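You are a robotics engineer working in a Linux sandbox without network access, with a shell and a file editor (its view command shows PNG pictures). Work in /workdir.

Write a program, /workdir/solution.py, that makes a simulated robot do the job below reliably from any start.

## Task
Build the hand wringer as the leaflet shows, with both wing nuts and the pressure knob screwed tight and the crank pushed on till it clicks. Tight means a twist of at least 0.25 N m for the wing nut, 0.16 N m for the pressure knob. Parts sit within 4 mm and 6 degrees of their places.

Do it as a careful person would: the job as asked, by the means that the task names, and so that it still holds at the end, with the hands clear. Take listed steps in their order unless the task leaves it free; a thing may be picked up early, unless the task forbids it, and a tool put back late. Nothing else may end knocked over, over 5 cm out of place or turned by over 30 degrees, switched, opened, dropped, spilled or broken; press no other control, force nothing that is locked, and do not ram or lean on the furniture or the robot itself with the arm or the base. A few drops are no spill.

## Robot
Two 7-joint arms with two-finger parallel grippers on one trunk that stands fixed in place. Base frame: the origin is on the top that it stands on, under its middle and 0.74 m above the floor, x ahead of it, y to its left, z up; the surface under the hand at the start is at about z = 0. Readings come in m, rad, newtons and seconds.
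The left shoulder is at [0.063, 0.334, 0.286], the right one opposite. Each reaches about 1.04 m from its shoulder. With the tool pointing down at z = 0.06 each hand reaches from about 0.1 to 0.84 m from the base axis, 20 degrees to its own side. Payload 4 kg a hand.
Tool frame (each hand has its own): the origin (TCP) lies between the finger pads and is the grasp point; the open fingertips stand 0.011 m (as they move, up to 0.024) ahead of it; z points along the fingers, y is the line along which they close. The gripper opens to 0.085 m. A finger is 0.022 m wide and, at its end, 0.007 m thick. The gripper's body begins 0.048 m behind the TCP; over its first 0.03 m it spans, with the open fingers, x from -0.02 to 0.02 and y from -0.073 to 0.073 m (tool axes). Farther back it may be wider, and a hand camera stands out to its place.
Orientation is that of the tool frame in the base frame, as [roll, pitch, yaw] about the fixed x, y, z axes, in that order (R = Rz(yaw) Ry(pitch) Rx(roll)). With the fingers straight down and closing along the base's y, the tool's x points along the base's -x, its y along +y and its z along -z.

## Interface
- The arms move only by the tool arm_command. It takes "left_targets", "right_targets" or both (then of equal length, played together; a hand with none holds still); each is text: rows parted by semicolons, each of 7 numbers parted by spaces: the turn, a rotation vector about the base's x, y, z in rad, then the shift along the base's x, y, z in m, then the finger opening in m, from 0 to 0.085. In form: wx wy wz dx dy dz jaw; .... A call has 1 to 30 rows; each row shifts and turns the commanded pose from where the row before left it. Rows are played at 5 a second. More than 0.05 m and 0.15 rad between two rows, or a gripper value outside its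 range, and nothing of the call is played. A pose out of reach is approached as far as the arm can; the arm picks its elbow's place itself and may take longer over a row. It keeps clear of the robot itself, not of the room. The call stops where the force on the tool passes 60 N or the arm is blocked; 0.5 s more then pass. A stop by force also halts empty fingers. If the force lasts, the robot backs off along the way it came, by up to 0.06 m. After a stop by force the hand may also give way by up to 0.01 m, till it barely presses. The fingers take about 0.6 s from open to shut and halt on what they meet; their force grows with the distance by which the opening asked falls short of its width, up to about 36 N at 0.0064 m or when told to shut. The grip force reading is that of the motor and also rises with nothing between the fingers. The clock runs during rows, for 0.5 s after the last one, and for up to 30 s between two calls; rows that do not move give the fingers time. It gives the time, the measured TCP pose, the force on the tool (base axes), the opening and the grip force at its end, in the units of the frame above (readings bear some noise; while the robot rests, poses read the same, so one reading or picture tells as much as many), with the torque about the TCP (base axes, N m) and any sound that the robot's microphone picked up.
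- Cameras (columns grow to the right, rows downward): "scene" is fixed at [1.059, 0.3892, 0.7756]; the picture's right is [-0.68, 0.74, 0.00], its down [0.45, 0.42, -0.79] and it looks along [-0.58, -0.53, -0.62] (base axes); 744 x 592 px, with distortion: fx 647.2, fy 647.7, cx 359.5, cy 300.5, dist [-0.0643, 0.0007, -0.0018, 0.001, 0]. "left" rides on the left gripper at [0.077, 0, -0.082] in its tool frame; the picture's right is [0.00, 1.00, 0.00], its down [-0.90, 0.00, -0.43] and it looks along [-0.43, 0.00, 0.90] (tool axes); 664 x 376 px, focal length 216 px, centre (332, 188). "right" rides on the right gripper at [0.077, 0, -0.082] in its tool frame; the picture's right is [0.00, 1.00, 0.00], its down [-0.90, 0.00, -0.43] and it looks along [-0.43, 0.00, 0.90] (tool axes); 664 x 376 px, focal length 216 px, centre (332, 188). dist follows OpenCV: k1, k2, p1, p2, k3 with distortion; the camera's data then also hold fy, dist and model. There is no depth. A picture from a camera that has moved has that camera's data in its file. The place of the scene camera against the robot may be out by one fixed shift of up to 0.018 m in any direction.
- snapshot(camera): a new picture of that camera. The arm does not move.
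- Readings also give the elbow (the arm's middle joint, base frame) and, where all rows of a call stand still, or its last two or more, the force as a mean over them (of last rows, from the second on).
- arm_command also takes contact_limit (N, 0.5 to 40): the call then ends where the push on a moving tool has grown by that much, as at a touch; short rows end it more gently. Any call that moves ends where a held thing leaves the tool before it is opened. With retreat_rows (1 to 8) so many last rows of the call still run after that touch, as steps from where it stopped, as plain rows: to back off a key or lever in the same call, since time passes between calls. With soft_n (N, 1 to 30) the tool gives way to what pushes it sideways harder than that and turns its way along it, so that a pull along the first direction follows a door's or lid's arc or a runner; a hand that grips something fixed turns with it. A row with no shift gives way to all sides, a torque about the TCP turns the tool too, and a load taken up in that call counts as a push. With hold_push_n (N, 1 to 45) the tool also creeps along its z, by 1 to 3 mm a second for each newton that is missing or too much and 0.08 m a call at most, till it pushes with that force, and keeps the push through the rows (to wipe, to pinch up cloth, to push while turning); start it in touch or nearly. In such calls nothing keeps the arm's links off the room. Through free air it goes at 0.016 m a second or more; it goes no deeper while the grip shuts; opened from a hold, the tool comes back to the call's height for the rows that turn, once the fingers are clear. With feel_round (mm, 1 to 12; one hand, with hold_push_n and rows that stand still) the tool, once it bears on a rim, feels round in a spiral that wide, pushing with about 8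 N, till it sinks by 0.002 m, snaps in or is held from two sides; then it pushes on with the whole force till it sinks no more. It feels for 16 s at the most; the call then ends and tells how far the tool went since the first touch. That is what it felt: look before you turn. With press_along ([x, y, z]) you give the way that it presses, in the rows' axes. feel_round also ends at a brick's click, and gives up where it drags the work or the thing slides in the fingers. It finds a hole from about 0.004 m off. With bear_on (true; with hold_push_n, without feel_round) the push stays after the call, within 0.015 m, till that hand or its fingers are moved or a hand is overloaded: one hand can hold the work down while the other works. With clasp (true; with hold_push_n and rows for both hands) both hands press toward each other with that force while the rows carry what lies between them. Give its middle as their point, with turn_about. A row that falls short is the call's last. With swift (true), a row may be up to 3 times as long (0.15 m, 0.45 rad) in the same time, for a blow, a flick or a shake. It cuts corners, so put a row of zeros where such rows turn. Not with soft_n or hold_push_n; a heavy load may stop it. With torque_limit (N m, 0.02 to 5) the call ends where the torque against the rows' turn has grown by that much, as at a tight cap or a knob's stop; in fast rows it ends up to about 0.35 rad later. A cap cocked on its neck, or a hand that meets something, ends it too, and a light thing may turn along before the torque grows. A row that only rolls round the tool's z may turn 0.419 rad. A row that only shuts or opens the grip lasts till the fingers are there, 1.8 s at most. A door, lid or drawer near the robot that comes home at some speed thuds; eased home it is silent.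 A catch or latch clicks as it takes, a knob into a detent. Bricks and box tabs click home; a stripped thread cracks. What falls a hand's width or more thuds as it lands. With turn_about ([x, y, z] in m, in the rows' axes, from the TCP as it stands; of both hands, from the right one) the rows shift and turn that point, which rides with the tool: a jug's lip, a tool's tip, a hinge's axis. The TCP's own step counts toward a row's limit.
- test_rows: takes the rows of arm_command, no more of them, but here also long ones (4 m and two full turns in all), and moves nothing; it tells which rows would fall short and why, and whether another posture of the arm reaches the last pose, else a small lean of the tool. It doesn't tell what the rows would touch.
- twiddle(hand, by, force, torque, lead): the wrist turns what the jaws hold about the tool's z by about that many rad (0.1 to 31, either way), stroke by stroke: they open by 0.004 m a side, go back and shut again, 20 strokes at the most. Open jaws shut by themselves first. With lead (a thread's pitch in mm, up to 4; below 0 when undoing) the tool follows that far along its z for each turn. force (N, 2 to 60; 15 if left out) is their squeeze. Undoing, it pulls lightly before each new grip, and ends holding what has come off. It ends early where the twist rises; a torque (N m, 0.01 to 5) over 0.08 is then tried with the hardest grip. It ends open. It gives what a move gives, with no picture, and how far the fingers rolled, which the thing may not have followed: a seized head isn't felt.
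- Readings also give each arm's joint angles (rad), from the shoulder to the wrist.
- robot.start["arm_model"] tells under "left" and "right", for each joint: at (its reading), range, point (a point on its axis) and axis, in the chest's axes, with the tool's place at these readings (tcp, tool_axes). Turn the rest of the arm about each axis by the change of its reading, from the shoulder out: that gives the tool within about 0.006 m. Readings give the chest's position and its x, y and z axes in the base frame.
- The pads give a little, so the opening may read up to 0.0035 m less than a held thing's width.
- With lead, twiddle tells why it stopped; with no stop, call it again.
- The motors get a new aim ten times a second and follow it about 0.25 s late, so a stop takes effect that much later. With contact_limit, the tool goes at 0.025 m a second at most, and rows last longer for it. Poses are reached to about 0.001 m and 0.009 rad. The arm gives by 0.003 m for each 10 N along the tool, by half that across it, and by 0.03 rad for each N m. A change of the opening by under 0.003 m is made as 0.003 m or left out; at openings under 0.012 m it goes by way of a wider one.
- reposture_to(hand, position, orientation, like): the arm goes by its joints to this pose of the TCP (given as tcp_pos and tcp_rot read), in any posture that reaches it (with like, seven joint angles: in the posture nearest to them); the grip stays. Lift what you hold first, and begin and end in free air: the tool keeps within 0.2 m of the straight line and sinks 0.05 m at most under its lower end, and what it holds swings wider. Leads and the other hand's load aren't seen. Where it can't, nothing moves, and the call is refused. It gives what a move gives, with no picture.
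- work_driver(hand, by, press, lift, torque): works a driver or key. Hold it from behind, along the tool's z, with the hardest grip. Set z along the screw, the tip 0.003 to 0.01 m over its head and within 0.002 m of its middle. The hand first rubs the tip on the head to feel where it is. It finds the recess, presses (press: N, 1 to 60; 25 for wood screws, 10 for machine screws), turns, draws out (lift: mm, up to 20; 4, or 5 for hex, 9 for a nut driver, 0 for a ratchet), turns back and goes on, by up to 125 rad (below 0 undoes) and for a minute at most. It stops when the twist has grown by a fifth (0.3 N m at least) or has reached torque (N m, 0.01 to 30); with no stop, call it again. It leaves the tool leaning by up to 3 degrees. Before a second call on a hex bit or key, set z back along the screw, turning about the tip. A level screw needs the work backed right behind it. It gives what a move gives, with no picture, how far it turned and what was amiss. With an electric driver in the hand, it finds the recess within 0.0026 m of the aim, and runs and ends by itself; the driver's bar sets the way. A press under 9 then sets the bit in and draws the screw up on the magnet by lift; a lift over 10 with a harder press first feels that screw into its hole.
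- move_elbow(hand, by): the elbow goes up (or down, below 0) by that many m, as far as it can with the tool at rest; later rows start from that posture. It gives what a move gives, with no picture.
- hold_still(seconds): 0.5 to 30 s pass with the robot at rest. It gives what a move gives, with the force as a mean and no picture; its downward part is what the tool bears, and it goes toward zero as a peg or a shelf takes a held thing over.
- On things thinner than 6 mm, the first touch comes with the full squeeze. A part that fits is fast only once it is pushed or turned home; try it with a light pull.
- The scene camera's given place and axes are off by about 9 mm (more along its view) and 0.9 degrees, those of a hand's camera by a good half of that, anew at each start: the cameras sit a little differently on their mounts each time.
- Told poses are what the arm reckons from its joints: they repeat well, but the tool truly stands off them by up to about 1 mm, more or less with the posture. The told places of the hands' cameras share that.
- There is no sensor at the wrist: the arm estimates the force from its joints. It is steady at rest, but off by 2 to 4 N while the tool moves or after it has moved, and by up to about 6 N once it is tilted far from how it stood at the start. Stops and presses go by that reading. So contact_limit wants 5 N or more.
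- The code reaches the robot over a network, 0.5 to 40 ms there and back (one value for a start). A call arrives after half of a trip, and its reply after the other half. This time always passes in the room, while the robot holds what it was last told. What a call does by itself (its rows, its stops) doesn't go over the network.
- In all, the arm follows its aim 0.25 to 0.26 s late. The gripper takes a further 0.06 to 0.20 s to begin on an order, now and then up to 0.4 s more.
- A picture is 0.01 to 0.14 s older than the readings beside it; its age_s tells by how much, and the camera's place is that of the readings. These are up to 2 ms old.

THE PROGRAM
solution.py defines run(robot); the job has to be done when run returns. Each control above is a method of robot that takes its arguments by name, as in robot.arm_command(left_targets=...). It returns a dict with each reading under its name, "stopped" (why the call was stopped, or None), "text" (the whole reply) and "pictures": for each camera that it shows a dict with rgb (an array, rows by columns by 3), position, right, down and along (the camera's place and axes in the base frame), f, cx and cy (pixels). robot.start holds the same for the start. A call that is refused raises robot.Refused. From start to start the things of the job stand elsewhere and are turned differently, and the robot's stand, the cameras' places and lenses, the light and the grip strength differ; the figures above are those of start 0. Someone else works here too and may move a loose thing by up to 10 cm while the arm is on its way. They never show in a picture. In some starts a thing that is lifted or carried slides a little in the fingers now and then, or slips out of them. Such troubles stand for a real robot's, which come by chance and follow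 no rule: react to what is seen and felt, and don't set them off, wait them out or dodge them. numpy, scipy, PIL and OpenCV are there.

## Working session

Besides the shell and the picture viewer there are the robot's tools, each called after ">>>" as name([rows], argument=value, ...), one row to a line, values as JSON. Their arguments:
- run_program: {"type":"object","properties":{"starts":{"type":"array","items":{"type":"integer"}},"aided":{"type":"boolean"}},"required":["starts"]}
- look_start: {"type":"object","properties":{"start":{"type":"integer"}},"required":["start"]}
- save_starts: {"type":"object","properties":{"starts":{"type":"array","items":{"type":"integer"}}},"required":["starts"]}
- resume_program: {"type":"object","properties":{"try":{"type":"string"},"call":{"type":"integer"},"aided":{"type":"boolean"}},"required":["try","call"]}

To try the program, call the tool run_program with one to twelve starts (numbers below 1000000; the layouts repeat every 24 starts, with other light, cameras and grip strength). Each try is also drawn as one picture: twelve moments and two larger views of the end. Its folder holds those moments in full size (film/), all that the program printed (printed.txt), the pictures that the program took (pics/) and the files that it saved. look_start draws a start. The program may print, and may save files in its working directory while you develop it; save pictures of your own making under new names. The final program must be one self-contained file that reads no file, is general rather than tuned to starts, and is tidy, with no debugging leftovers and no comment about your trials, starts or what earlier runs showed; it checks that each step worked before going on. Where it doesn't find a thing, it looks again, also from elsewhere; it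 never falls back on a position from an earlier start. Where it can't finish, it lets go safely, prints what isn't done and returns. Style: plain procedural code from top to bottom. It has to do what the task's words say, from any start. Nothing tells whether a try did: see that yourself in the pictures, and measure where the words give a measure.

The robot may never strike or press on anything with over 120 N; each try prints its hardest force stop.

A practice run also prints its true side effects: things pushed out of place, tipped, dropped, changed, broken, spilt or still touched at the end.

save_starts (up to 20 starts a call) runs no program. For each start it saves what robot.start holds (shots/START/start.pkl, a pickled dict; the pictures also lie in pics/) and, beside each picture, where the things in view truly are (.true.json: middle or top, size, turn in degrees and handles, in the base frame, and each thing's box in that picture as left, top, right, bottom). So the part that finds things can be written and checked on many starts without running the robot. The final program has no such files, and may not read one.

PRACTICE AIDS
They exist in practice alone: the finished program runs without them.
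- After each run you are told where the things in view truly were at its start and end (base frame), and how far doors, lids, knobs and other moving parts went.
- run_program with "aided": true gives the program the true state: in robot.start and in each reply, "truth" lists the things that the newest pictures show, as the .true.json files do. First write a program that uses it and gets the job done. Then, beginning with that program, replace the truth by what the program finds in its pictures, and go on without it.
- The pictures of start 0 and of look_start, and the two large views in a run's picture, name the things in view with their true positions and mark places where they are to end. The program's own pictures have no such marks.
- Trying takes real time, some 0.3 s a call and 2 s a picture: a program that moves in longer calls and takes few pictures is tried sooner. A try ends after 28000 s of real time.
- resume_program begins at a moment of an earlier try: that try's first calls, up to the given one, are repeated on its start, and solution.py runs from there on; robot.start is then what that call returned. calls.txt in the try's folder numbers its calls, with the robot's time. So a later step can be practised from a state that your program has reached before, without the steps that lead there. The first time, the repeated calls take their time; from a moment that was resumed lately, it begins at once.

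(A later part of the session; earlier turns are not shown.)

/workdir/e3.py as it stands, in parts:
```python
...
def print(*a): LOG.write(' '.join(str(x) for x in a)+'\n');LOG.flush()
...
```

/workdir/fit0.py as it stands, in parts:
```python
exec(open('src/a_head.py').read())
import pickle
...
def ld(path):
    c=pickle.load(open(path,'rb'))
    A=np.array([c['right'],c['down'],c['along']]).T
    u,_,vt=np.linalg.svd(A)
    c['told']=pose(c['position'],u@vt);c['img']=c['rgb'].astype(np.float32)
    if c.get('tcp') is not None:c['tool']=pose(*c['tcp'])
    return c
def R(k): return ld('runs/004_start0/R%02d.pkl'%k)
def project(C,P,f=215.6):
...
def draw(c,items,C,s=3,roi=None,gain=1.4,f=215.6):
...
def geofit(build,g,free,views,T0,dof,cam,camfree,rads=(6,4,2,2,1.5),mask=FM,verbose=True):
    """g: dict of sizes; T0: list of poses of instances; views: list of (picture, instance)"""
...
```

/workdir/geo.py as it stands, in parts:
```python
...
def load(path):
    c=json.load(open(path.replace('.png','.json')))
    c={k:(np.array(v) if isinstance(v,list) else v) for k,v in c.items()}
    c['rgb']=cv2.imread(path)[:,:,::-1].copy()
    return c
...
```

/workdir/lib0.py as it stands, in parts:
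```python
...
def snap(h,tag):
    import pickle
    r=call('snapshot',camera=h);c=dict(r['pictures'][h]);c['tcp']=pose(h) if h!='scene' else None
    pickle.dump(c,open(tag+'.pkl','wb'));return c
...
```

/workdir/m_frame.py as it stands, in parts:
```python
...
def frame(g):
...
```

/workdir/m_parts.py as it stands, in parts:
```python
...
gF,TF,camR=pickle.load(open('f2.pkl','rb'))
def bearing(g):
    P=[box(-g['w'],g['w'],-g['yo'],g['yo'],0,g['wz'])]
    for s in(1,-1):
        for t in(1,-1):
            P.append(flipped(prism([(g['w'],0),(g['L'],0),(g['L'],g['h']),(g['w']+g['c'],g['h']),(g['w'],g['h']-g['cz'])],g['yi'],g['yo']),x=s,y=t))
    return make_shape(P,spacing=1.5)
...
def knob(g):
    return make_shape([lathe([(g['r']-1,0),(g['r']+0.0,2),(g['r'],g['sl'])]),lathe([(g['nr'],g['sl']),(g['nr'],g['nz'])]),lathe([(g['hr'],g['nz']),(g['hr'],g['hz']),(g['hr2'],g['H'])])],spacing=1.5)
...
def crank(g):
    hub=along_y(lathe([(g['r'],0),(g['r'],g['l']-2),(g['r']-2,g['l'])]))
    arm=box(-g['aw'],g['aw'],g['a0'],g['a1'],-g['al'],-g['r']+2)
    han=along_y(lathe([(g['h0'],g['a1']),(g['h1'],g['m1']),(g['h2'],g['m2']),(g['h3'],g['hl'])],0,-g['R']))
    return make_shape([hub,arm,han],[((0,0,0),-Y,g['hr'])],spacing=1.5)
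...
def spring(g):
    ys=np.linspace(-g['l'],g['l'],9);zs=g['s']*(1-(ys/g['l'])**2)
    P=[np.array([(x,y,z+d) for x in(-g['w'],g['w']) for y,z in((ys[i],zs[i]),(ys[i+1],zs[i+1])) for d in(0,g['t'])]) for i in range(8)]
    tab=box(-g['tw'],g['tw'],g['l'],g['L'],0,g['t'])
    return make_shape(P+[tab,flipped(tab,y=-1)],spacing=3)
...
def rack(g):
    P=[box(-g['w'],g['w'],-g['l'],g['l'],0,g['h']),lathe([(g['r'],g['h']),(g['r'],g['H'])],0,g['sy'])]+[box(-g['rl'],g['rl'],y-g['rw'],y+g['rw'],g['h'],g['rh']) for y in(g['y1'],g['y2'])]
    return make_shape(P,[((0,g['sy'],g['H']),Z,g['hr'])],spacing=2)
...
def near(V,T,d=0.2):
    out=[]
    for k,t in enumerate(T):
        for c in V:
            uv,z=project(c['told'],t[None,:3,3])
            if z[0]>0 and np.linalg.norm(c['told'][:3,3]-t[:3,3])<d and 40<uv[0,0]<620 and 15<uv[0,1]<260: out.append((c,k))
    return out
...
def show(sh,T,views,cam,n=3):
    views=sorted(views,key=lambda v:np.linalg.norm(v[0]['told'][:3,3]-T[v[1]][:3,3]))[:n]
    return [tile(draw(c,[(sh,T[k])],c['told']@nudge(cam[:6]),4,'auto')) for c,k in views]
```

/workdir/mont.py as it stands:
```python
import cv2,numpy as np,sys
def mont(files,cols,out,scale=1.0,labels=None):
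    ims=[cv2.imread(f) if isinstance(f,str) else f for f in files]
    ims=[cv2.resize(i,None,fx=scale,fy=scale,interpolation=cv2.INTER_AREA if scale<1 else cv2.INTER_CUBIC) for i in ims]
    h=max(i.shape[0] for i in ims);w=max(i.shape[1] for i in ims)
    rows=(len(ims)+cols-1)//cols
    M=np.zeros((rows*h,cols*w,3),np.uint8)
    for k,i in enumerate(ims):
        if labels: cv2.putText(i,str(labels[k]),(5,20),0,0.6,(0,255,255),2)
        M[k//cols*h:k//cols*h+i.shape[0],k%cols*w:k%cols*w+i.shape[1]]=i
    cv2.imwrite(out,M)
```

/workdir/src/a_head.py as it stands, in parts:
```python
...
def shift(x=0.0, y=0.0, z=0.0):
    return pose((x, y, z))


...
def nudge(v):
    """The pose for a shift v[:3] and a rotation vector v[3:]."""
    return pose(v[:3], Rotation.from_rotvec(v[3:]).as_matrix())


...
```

View /workdir/v/a.png

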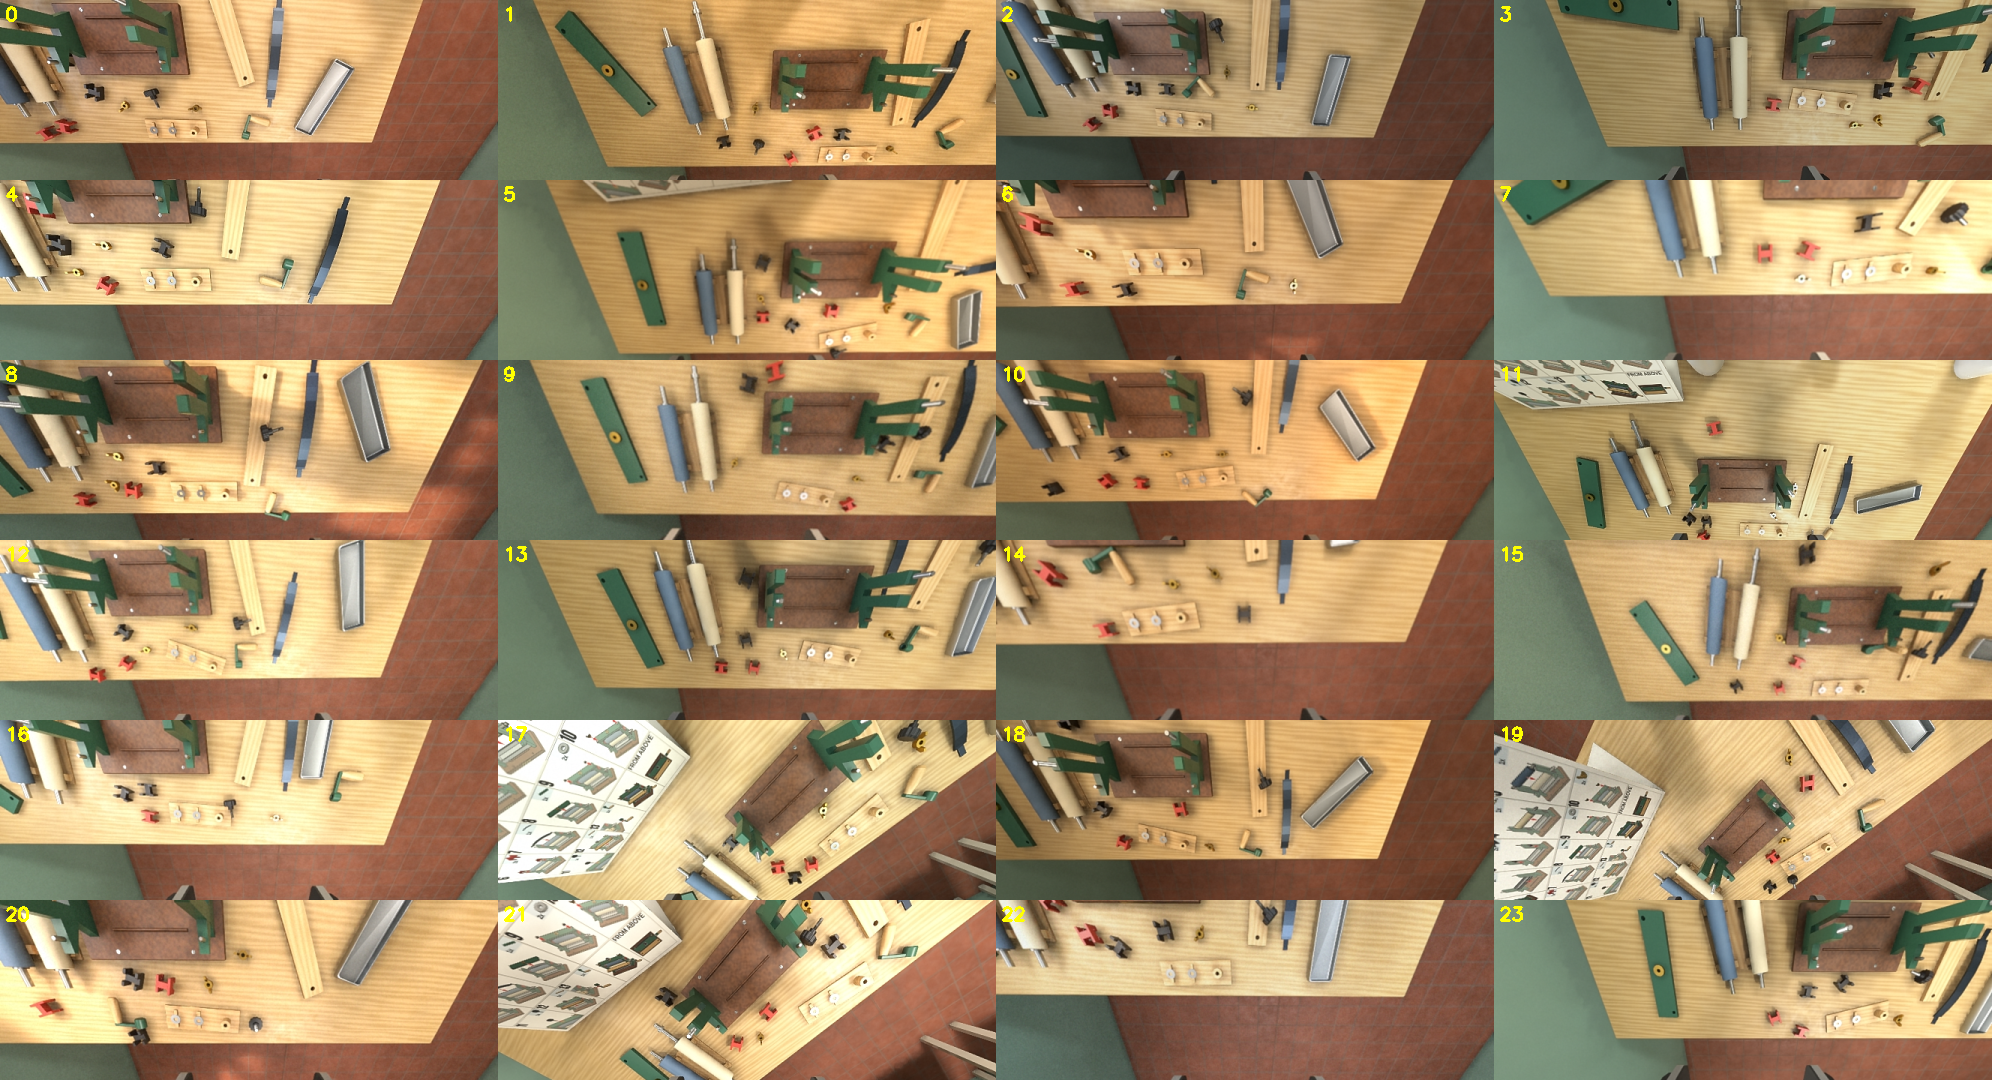

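```bash
cd /workdir; cat > f5.py <<'E'
exec(open('m_parts.py').read())
out,camL=pickle.load(open('f4.pkl','rb'))
V=[R(k) for k in range(50,61)];VR=[R(k) for k in range(48)]
g,T=out['crank'];g.update(a0=1,a1=7,al=62,R=55,h0=6.5,h1=9.5,m1=30,h2=9.5,m2=63,h3=7,hl=68)
for c in VR: c['told']=c['told']@nudge(camR[:6])@inv(nudge(camL[:6]));c['told'][:3,3]+=(-.0008,-.001,0)
views=near(V+VR,T,.2);print(len(views))
g,T,_=geofit(crank,g,list(g),views,T,[0,1,2,3,4,5],camL,[],rads=(3,3,2,2,1.5))
ims=show(crank(g),T,views,camL,4)
o3=pickle.load(open('f3.pkl','rb'))
VR=[R(k) for k in range(48)]
g,T=o3['knob'];g.update(sl=26,nz=36,hz=48.5,H=50,r=4);T=[T[0]@shift(0,0,-.002)];views=near(VR,T,.2)
g,T,_=geofit(knob,g,['sl','nr','nz','hr','hz','hr2'],views,T,[0,1,2,5],camR,[],rads=(2,2,1.5));ims+=show(knob(g),T,views,camR,2)
g,T=out['spring'];ims+=[draw(R(58),[(spring(g),T[0])],R(58)['told']@nudge(camL[:6]),4,(165,190,82,60)),draw(R(58),[(spring(g),T[0])],R(58)['told']@nudge(camL[:6]),4,(290,190,82,60))]
g,T=o3['ub'];ims+=[draw(R(45),[(bearing(g),t) for t in T],R(45)['told']@nudge(camR[:6]),3,(85,210,110,100))]
g,T=o3['rack'];g.update(l=90,sy=58,y1=-62,y2=-8);T=[T[0]@shift(0,.004,0)];views=near(VR,T,.2)
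g,T,_=geofit(rack,g,list(g),views,T,[0,1,5],camR,[],rads=(3,2,2,1.5));ims+=show(rack(g),T,views,camR,2)
mont(ims,6,'v/a.png')
E
time python3 f5.py | grep -v '^cam'
```

```text
3
median px 0.23166212370174294 953 {'r': 12.59, 'l': 20.89, 'aw': 6.05, 'a0': 0.59, 'a1': 6.83, 'al': 61.32, 'R': 54.67, 'h0': 6.11, 'h1': 9.51, 'm1': 31.06, 'h2': 9.2, 'm2': 61.93, 'h3': 5.13, 'hl': 67.81, 'hr': 8.27}
[ 0.5736 -0.0192  0.012 ] [ 14.4984  86.8103 -12.3544]
median px 0.444033801243593 1012 {'sl': 25.28, 'nr': 7.94, 'nz': 35.06, 'hr': 17.23, 'hz': 48.14, 'hr2': 13.86}
[ 0.4936 -0.2468  0.0167] [ 10.4035 -89.5624  10.4035]
median px 0.3044787315085943 2226 {'w': 29.05, 'l': 89.28, 'h': 6.36, 'r': 11.08, 'H': 34.45, 'sy': 58.13, 'rl': 21.42, 'rw': 3.62, 'rh': 15.01, 'y1': -62.27, 'y2': -8.02, 'hr': 4.86}
[ 0.5601 -0.2144  0.    ] [ 0.      0.     -1.0914]
real	0m4.035s
user	0m3.624s
sys	0m0.505s
```

View /workdir/v/a.png

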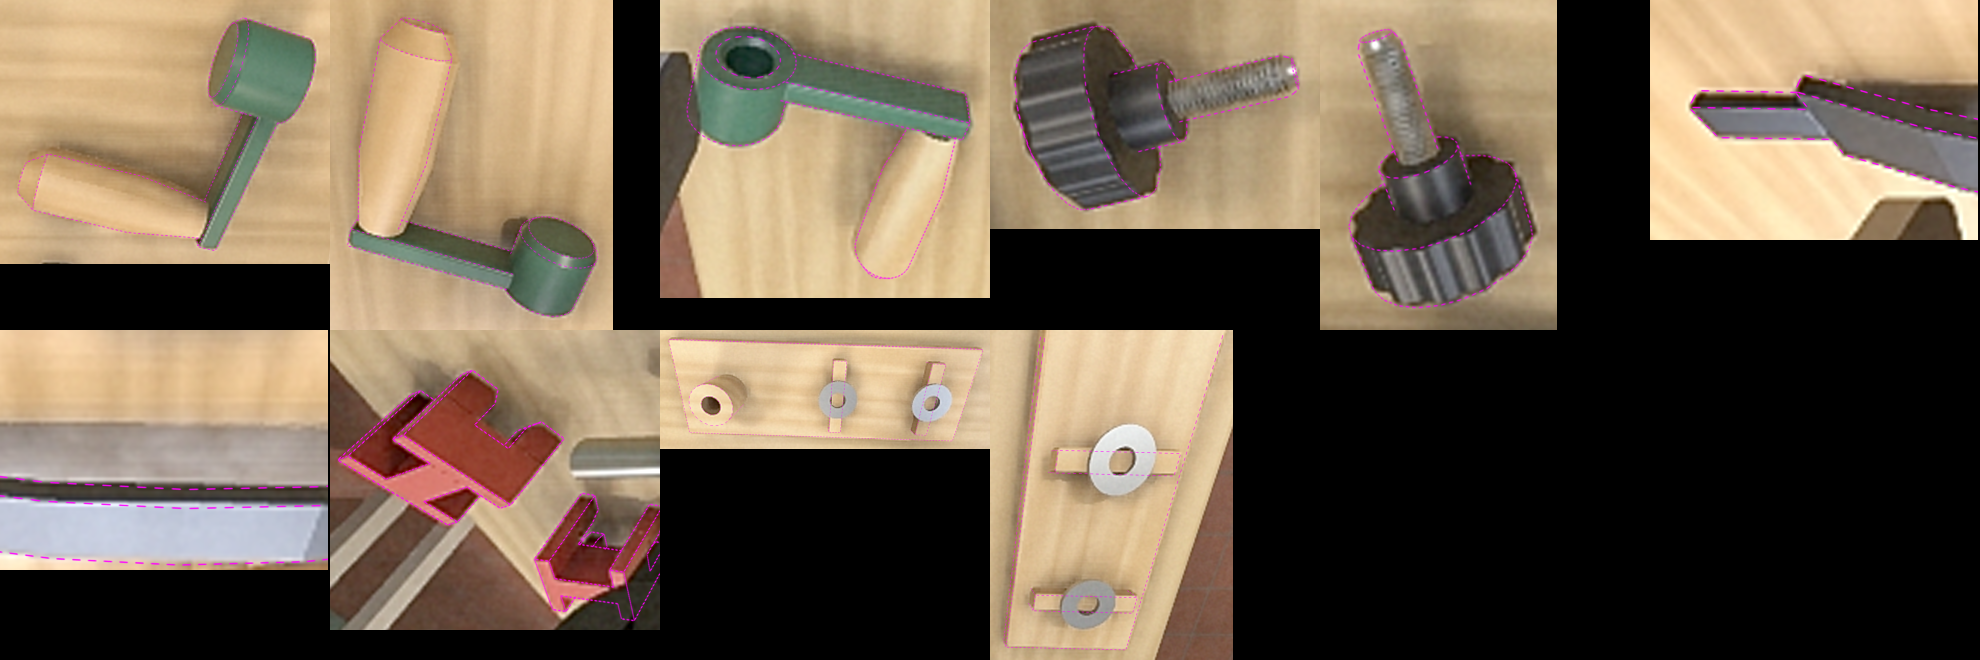

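```bash
cd /workdir; cp src/a_head.py old_head.py; sed -i "s#src/a_head.py#old_head.py#" fit0.py
cat > src/a_head.py <<'E'
"""Builds the hand wringer in the order of its leaflet.

Every part has a model made of convex pieces. The hand cameras are calibrated on the wringer's frame, parts are
found by matching their models to the pictures, and grips are chosen by checking reach and room with the same models.
Lengths are in metres, but in the tables of shapes, which are in millimetres. Poses are 4 x 4 matrices.
The wringer's own axes: x to the front (feed board), y along the rollers to the crank, z up.
"""
import functools
import itertools

import cv2
import numpy as np
from scipy.spatial import ConvexHull
from scipy.spatial.transform import Rotation

MM = 0.001
X, Y, Z = np.eye(3)
HANDS = ("right", "left")
STATE = {}


# ---------------------------------------------------------------- poses

def unit(v):
    return np.asarray(v, float) / np.linalg.norm(v, axis=-1, keepdims=True)


def pose(place=(0, 0, 0), axes=np.eye(3)):
    T = np.eye(4)
    T[:3, :3], T[:3, 3] = axes, place
    return T


def shift(x=0.0, y=0.0, z=0.0):
    return pose((x, y, z))


def nudge(v):
    """The pose made of a shift v[:3] and a rotation vector v[3:]."""
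    return pose(v[:3], cv2.Rodrigues(np.array(v[3:], float))[0])


def turn(axis, degrees):
    return nudge([0, 0, 0, *np.radians(degrees) * unit(axis)])


def turn_onto(a, b):
    """The shortest turn that brings direction a onto direction b."""
    return pose(axes=Rotation.align_vectors([b], [a])[0].as_matrix())


def about(point, motion):
    """A motion carried out about a point instead of the origin."""
    return pose(point) @ motion @ pose(-np.asarray(point))


def inv(T):
    return pose(-T[:3, :3].T @ T[:3, 3], T[:3, :3].T)


def apply(T, points):
    return np.asarray(points) @ T[:3, :3].T + T[:3, 3]


def rotvec(T):
    return Rotation.from_matrix(T[:3, :3]).as_rotvec()


def distance(A, B):
    return np.linalg.norm(A[:3, 3] - B[:3, 3])


def angle(A, B):
    return np.degrees(np.arccos(np.clip((np.sum(A[:3, :3] * B[:3, :3]) - 1) / 2, -1, 1)))


def between(u, v):
    return np.degrees(np.arccos(np.clip(np.dot(u, v), -1, 1)))


def blend(A, B, share):
    return nudge(share * np.r_[B[:3, 3] - A[:3, 3], 0, 0, 0]) @ about(
        A[:3, 3], nudge(share * np.r_[0, 0, 0, rotvec(B @ inv(A))])) @ A


DOWN = turn(Y, 180)


# ---------------------------------------------------------------- shapes

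def box(x0, x1, y0, y1, z0, z1):
    return np.array(list(itertools.product((x0, x1), (y0, y1), (z0, z1))), float)


def prism(outline, y0, y1):
    """An outline in x and z, drawn out along y."""
    return np.array([(x, y, z) for x, z in outline for y in (y0, y1)], float)


def lathe(profile, x=0.0, y=0.0, sides=20):
    """A profile of (radius, z), turned about an upright axis through x, y."""
    a = np.arange(sides) * 2 * np.pi / sides
    return np.array([(x + r * c, y + r * s, z) for r, z in profile for c, s in zip(np.cos(a), np.sin(a))])


def along_y(points):
    return points[:, [0, 2, 1]]


def make_shape(pieces, holes=(), spacing=2.0):
    """Faces and edge samples of (colour, points) pieces; holes are the (middle, normal, radius) of rims on them."""
    planes, corners, rows = [], [], []
    for number, (_, points) in enumerate(pieces):
        hull = ConvexHull(points)
        planes.append(hull.equations[np.unique(hull.equations.round(4), axis=0, return_index=True)[1]])
        corners.append(points[hull.vertices] * MM)
        for face, neighbours in enumerate(hull.neighbors):
            for k, other in enumerate(neighbours):
                n1, n2 = hull.equations[face, :3], hull.equations[other, :3]
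                if other > face and n1 @ n2 < 0.99995:
                    a, b = points[np.delete(hull.simplices[face], k)]
                    length = np.linalg.norm(b - a)
                    count = max(1, round(length / spacing))
                    rows += [(*a + (b - a) * (i + 0.5) / count, *(b - a) / length, *n1, *n2, length / count, number)
                             for i in range(count)]
    rows = np.array(rows)
    seam = np.zeros(len(rows), bool)
    for a, b in ((rows[:, 6:9], rows[:, 9:12]), (rows[:, 9:12], rows[:, 6:9])):
        onward = rows[:, :3] + 0.1 * unit(b - a * np.sum(a * b, 1, keepdims=True)) - 0.02 * a
        for number, faces in enumerate(planes):
            seam |= ((onward @ faces[:, :3].T + faces[:, 3]).max(1) < 0) & (rows[:, 13] != number)
    rows = list(rows[~seam])
    for middle, normal, radius in holes:
        u = unit(np.cross(normal, (0.6, 0.8, 0.1)))
        v = np.cross(normal, u)
        for c, s in ((np.cos(a), np.sin(a)) for a in np.arange(16) * np.pi / 8):
            rows.append((*middle + radius * (c * u + s * v), *c * v - s * u, *normal, *normal, radius * np.pi / 8, -1))
    rows = np.array(rows)
    every = np.vstack(corners)
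    return {"at": rows[:, :3] * MM, "tangent": rows[:, 3:6], "n1": rows[:, 6:9], "n2": rows[:, 9:12],
            "length": rows[:, 12] * MM, "sharp": (np.sum(rows[:, 6:9] * rows[:, 9:12], 1) < 0.85) | (rows[:, 13] < 0),
            "piece": rows[:, 13].astype(int), "planes": [faces * (1, 1, 1, MM) for faces in planes],
            "corners": corners, "colours": [colour for colour, _ in pieces], "points": every,
            "bounds": [(c.min(0), c.max(0)) for c in corners], "middle": (every.min(0) + every.max(0)) / 2,
            "radius": np.linalg.norm(np.ptp(every, axis=0)) / 2,
            "holes": [(np.array(middle) * MM, normal, radius * MM) for middle, normal, radius in holes]}


def frame_shape():
    pillar = np.vstack([box(6.8, 29, 103.1, 121.1, 55.6, 159.5), box(8.8, 27, 105.1, 119.1, 159.5, 164.7)])
    post = [("green", prism([(-44.5, 15), (44.5, 15), (29, 55.6), (-29, 55.6)], 103.1, 121.1)),
            ("green", pillar), ("green", pillar * (-1, 1, 1)),
            ("green", prism([(29, 51.5), (75.7, 73.8), (75.7, 80.7), (29, 80.7)], 103.1, 121.1)),
            ("steel", lathe([(4, 80.7), (4, 92.4), (2.5, 95.8)], 56, 112, 12))]
    pieces = [("brown", box(-59.5, 84.5, -137.2, 137.2, 0, 15.1))]
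    for side in (1, -1):
        pieces += [(colour, points * (1, side, 1)) for colour, points in post]
        pieces += [("steel", lathe([(4, 164.7), (4, 191.5), (3, 193.7)], -19 * side, 112 * side, 12)),
                   ("brown", box(30.3 * side, 34.6 * side, -70.2, 70.2, 15.1, 19.3))]
    return make_shape(pieces, spacing=3)


def bearing_shape(colour, notch_up):
    cheek = prism([(6.3, 0), (18.5, 0), (18.5, 26), (8.8, 26), (6.3, 21.7)], 9.9, 14.8)
    pieces = [box(-6.3, 6.3, -14.8, 14.8, 0, 14.5)] + [cheek * (x, y, 1) for x in (1, -1) for y in (1, -1)]
    return make_shape([(colour, p if notch_up else p * (1, 1, -1) + (0, 0, 26)) for p in pieces], spacing=1.5)


def roller_shape(colour, with_crank_end):
    pieces = [(colour, lathe([(18, -93), (20, -91), (20, 91), (18, 93)], sides=28)),
              ("steel", lathe([(11, -95.5), (11, 95.5)])),
              ("steel", lathe([(6, -130), (6, 163 if with_crank_end else 130)]))]
    if with_crank_end:
        pieces.append(("steel", lathe([(10, 142), (10, 148)])))
    return make_shape([(c, along_y(p)) for c, p in pieces], spacing=4)


def spring_shape():
    bow = [(y, 15.6 * (1 - (y / 101) ** 2)) for y in np.linspace(-101, 101, 10)]
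    pieces = [np.array([(x, y, z + up) for x in (-12, 12) for y, z in bow[i:i + 2] for up in (0, 3.8)])
              for i in range(9)]
    pieces += [box(-5.7, 5.7, 101 * side, 124 * side, 0, 3.8) for side in (1, -1)]
    return make_shape([("slate", p) for p in pieces], spacing=3)


def pan_shape():
    rim = [(x * (23.8 + 5 * np.cos(a)), y * (94.8 + 5 * np.sin(a)), z) for x in (1, -1) for y in (1, -1)
           for a in np.linspace(0, np.pi / 2, 3) for z in (0, 21.7)]
    return make_shape([("steel", np.array(rim))], spacing=3)


WING = prism([(7.5, 1.5), (9.5, 1.5), (19, 14.3), (18, 21.2), (12, 21.2), (7.1, 11.3)], -2, 2)
SHAPES = {
    "frame": frame_shape(),
    "drip pan": pan_shape(),
    "lower bearing": bearing_shape("black", True),
    "upper bearing": bearing_shape("red", False),
    "lower roller": roller_shape("cream", True),
    "upper roller": roller_shape("blue", False),
    "leaf spring": spring_shape(),
    "top bar": make_shape([("green", box(-28, 28, -128, 128, 0, 12)), ("brass", lathe([(13, 12), (13, 20)]))],
                          [((-19, 112, 12), Z, 5), ((19, -112, 12), Z, 5), ((0, 0, 20), Z, 4.8)], 3),
    "washer": make_shape([("steel", lathe([(11.1, 0), (11.1, 2.5)]))], [((0, 0, 2.5), Z, 4.5)], 1.5),
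    "wing nut": make_shape([("brass", lathe([(9, 0), (9, 11.3)])), ("brass", WING), ("brass", WING * (-1, 1, 1))],
                           [((0, 0, 11.3), Z, 4.2), ((0, 0, 0), -Z, 4.2)], 1.5),
    "pressure knob": make_shape([("steel", lathe([(3, 0), (4, 2), (4, 25.3)], sides=12)),
                                 ("black", lathe([(8, 25.3), (8, 35)])),
                                 ("black", lathe([(17, 35), (17, 48), (14, 50)]))], spacing=1.5),
    "feed board": make_shape([("wood", box(-22, 22, -128, 128, 0, 10.7))],
                             [((0, 112, 10.7), Z, 5), ((0, -112, 10.7), Z, 5)], 3),
    "crank": make_shape([("green", along_y(lathe([(12.5, 0), (12.5, 19), (10.5, 21)]))),
                         ("green", box(-6.3, 6.3, 0.6, 6.8, -61.5, -10)),
                         ("wood", along_y(lathe([(6, 6.8), (9.5, 31), (9.2, 62), (5.5, 68)], 0, -55)))],
                        [((0, 0, 0), -Y, 7.5)], 1.5),
    "rack": make_shape([("wood", box(-29, 29, -89.3, 89.3, 0, 6.3)), ("wood", lathe([(11, 6.3), (11, 34.4)], 0, 58.1)),
                        ("wood", box(-21.4, 21.4, -65.9, -58.7, 6.3, 15.7)),
                        ("wood", box(-21.4, 21.4, -11.6, -4.4, 6.3, 15.7))], [((0, 58.1, 34.4), Z, 4.9)]),
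}


def fingertip(opening):
    """How far the fingertips stand ahead of the TCP: they swing forward as they close."""
    return np.sqrt(0.0575 ** 2 - (opening / 2 - 0.0055) ** 2) - 0.033


@functools.cache
def hand_shape(opening_mm):
    """The hand in its tool frame; the first four pieces are the fingers."""
    half, tip = opening_mm / 2, fingertip(opening_mm * MM) / MM
    pad = box(-11, 11, half, half + 7, tip - 37.5, tip)
    back = box(-11, 11, half + 3, half + 13, tip - 39, tip - 6)
    elbow = -68 - 0.25 * opening_mm
    outer = np.vstack([box(-13.5, 13.5, half + 1, half + 22, tip - 45, tip - 38),
                       box(-13.5, 13.5, half + 20, half + 32, tip - 56, tip - 46),
                       box(-13.5, 13.5, 52, 64 + opening_mm / 12, elbow - 10, elbow + 3)])
    inner = np.vstack([box(-19.5, 19.5, half + 1, half + 13, tip - 52, tip - 41), box(-19.5, 19.5, 6, 20, -92, -82)])
    pieces = [p * (1, side, 1) for p in (pad, back, outer, inner) for side in (1, -1)]
    pieces += [np.vstack([box(-15, 15, -20, 20, -50, -47), box(-19, 19, -42, 42, -90, -70)]),
               lathe([(34, -88), (38, -100), (38, -160)], sides=10), box(-56, -30, -20, 20, -128, -75),
               prism([(62, -86), (84, -76), (98, -105), (40, -130), (36, -115)], -22, 22),
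               lathe([(47, -160), (47, -330)], sides=10), box(40, 88, -46, 46, -208, -158)]
    return make_shape([("hand", p) for p in pieces], spacing=5)


def hand_model(opening):
    return hand_shape(round(min(max(opening, 0), 0.085) / MM))


def depth_in(shape, points, reach):
    """The least distance of the points from the shape (below zero inside it), or reach if they are all farther."""
    least = reach
    for faces, (low, high) in zip(shape["planes"], shape["bounds"]):
        near = points[np.all((points > low - least.clip(0)) & (points < high + least.clip(0)), 1)]
        if len(near):
            least = min(least, (near @ faces[:, :3].T + faces[:, 3]).max(1).min())
    return least


def clearance(a, A, b, B, reach=0.02):
    """The room between two shapes at the poses A and B, up to reach."""
    reach = np.float64(reach)
    if np.linalg.norm(apply(A, a["middle"]) - apply(B, b["middle"])) > a["radius"] + b["radius"] + reach:
        return reach
    a_in_b = inv(B) @ A
    return depth_in(a, apply(inv(a_in_b), b["at"]), depth_in(b, apply(a_in_b, a["at"]), reach))


def hidden(shape, points, eye):
    """Which of the points the shape hides from the eye, all in the shape's frame."""
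    out = np.zeros(len(points), bool)
    for faces in shape["planes"]:
        start = points @ faces[:, :3].T + faces[:, 3] + 0.05 * MM
        rate = faces[:, :3] @ eye + faces[:, 3] + 0.05 * MM - start
        crossing = -start / np.where(np.abs(rate) < 1e-12, 1e-12, rate)
        out |= np.where(rate < 0, crossing, 0).max(1).clip(0) < np.where(rate >= 0, crossing, 1).min(1).clip(None, 1)
    return out


def lowest(shape, T):
    return apply(T, shape["points"])[:, 2].min()
E
cat > c0.py <<'E'
exec(open('src/a_head.py').read())
import pickle
np.set_printoptions(precision=2,suppress=True,linewidth=200)
gF,TF,camR=pickle.load(open('f2.pkl','rb'));o3=pickle.load(open('f3.pkl','rb'));o4,camL=pickle.load(open('f4.pkl','rb'))
TH=[('frame',TF[0])]+[(n,T) for n,k in(('lower bearing','lb'),('wing nut','nut'),('washer','washer'),('top bar','bar'),('upper roller','up'),('lower roller','lo'),('pressure knob','knob')) for T in o3[k][1]]+[('upper bearing',T@turn(X,180)@shift(0,0,-.026)) for T in o3['ub'][1]]+[(n,o4[k][1][0]) for n,k in(('leaf spring','spring'),('drip pan','pan'),('feed board','board'),('crank','crank'))]
def feat(rgb):
    L=np.log(cv2.GaussianBlur(rgb.astype(np.float32),(0,0),0.7)+10)
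    F=np.dstack([L[...,0]-L[...,1],L[...,2]-L[...,1],L[...,1]])
    w=(F[...,0]>0.0)&(F[...,0]<0.4)&(F[...,1]<-0.15)&(F[...,2]>4.6)
    return F-np.median(F[w],0),np.median(F[w],0)
D={}
for k in list(range(48))+list(range(50,61)):
    c=pickle.load(open('runs/004_start0/R%02d.pkl'%k,'rb'));A=np.array([c['right'],c['down'],c['along']]).T
    C=pose(c['position'],A)@nudge((camR if k<50 else camL)[:6]);F,w=feat(c['rgb'])
    lab=np.zeros((376,664),np.uint8);names=[None];P=[]
    for n,T in TH:
        for col,pts in zip(SHAPES[n]['colours'],SHAPES[n]['corners']):
            q=apply(inv(C)@T,pts)
            if q[:,2].min()>0.02:P.append((apply(T,pts)[:,2].max(),col+(' '+n if col=='steel' else ''),q[:,:2]/q[:,2:]*215.6+(331.5,187.5)))
    for z,col,uv in sorted(P,key=lambda p:p[0]):
        if col not in names:names.append(col)
        cv2.fillConvexPoly(lab,cv2.convexHull((uv*16).astype(np.int32)),names.index(col),shift=4)
    lab[225:]=0
    for i,n in enumerate(names[1:],1):
        m=cv2.erode((lab==i).astype(np.uint8),np.ones((3,3)))>0
        if m.sum():D.setdefault(n,[]).append(F[m][np.random.randint(0,m.sum(),min(m.sum(),200))])
    D.setdefault('ref',[]).append(w[None])
for n,v in D.items():
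    v=np.vstack(v);print(n.ljust(22),*np.percentile(v,[5,50,95],0).T)
for i in range(24):
    s=pickle.load(open(f'shots/{i}/start.pkl','rb'));print(feat(s['pictures']['left']['rgb'])[1],end='')
E
python3 c0.py
```

```text
slate                  [-0.29 -0.23 -0.03] [0.09 0.39 0.45] [-1.3  -0.95 -0.28]
wood                   [-0.11 -0.02  0.12] [-0.12  0.02  0.07] [-0.68  0.12  0.27]
brass                  [-0.17  0.09  0.25] [-0.87 -0.44  0.13] [-1.51 -0.63  0.19]
green                  [-0.65 -0.48 -0.15] [-0.04  0.08  0.17] [-1.17 -0.76 -0.3 ]
black                  [-0.17 -0.06  0.06] [-0.06  0.19  0.35] [-1.75 -1.15 -0.51]
brown                  [0.04 0.14 0.22] [-0.09  0.1   0.21] [-1.37 -0.7  -0.4 ]
steel pressure knob    [-0.16 -0.1   0.  ] [0.   0.21 0.3 ] [-1.   -0.64 -0.33]
steel drip pan         [-0.22 -0.16  0.02] [-0.02  0.28  0.38] [-0.68 -0.28  0.23]
steel upper roller     [-0.2  -0.14  0.03] [-0.03  0.26  0.36] [-0.63 -0.2   0.39]
steel lower roller     [-0.19 -0.14 -0.01] [0.04 0.26 0.35] [-0.72 -0.22  0.35]
blue                   [-0.36 -0.32 -0.12] [0.22 0.46 0.52] [-1.31 -0.47 -0.19]
cream                  [-0.13 -0.1  -0.02] [0.04 0.15 0.21] [-0.65  0.07  0.37]
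steel frame            [-0.27 -0.13 -0.03] [0.02 0.19 0.35] [-1.01 -0.51  0.25]
ref                    [0.16 0.17 0.22] [-0.36 -0.33 -0.3 ] [4.92 5.16 5.29]
steel washer           [-0.18 -0.15  0.01] [0.04 0.27 0.32] [-0.44 -0.06  0.39]
red                    [0.44 0.77 0.94] [-0.11  0.06  0.23] [-1.69 -1.06 -0.46]
[ 0.21 -0.34  5.26][ 0.16 -0.39  5.23][ 0.16 -0.31  5.07][ 0.12 -0.3   5.3 ][ 0.14 -0.3   5.36][ 0.27 -0.46  5.2 ][ 0.23 -0.39  5.16][ 0.14 -0.31  5.26][ 0.19 -0.35  5.25][ 0.26 -0.41  5.21][ 0.26 -0.44  5.16][ 0.17 -0.34  5.26][ 0.16 -0.33  5.35][ 0.17 -0.36  5.08][ 0.2  -0.36  5.25][ 0.17 -0.28  5.21][ 0.14 -0.28  5.39][ 0.18 -0.36  5.24][ 0.22 -0.42  5.15][ 0.13 -0.33  5.19][ 0.2  -0.34  5.32][ 0.19 -0.24  5.16][ 0.14 -0.27  5.3 ][ 0.2  -0.38  5.16]
```

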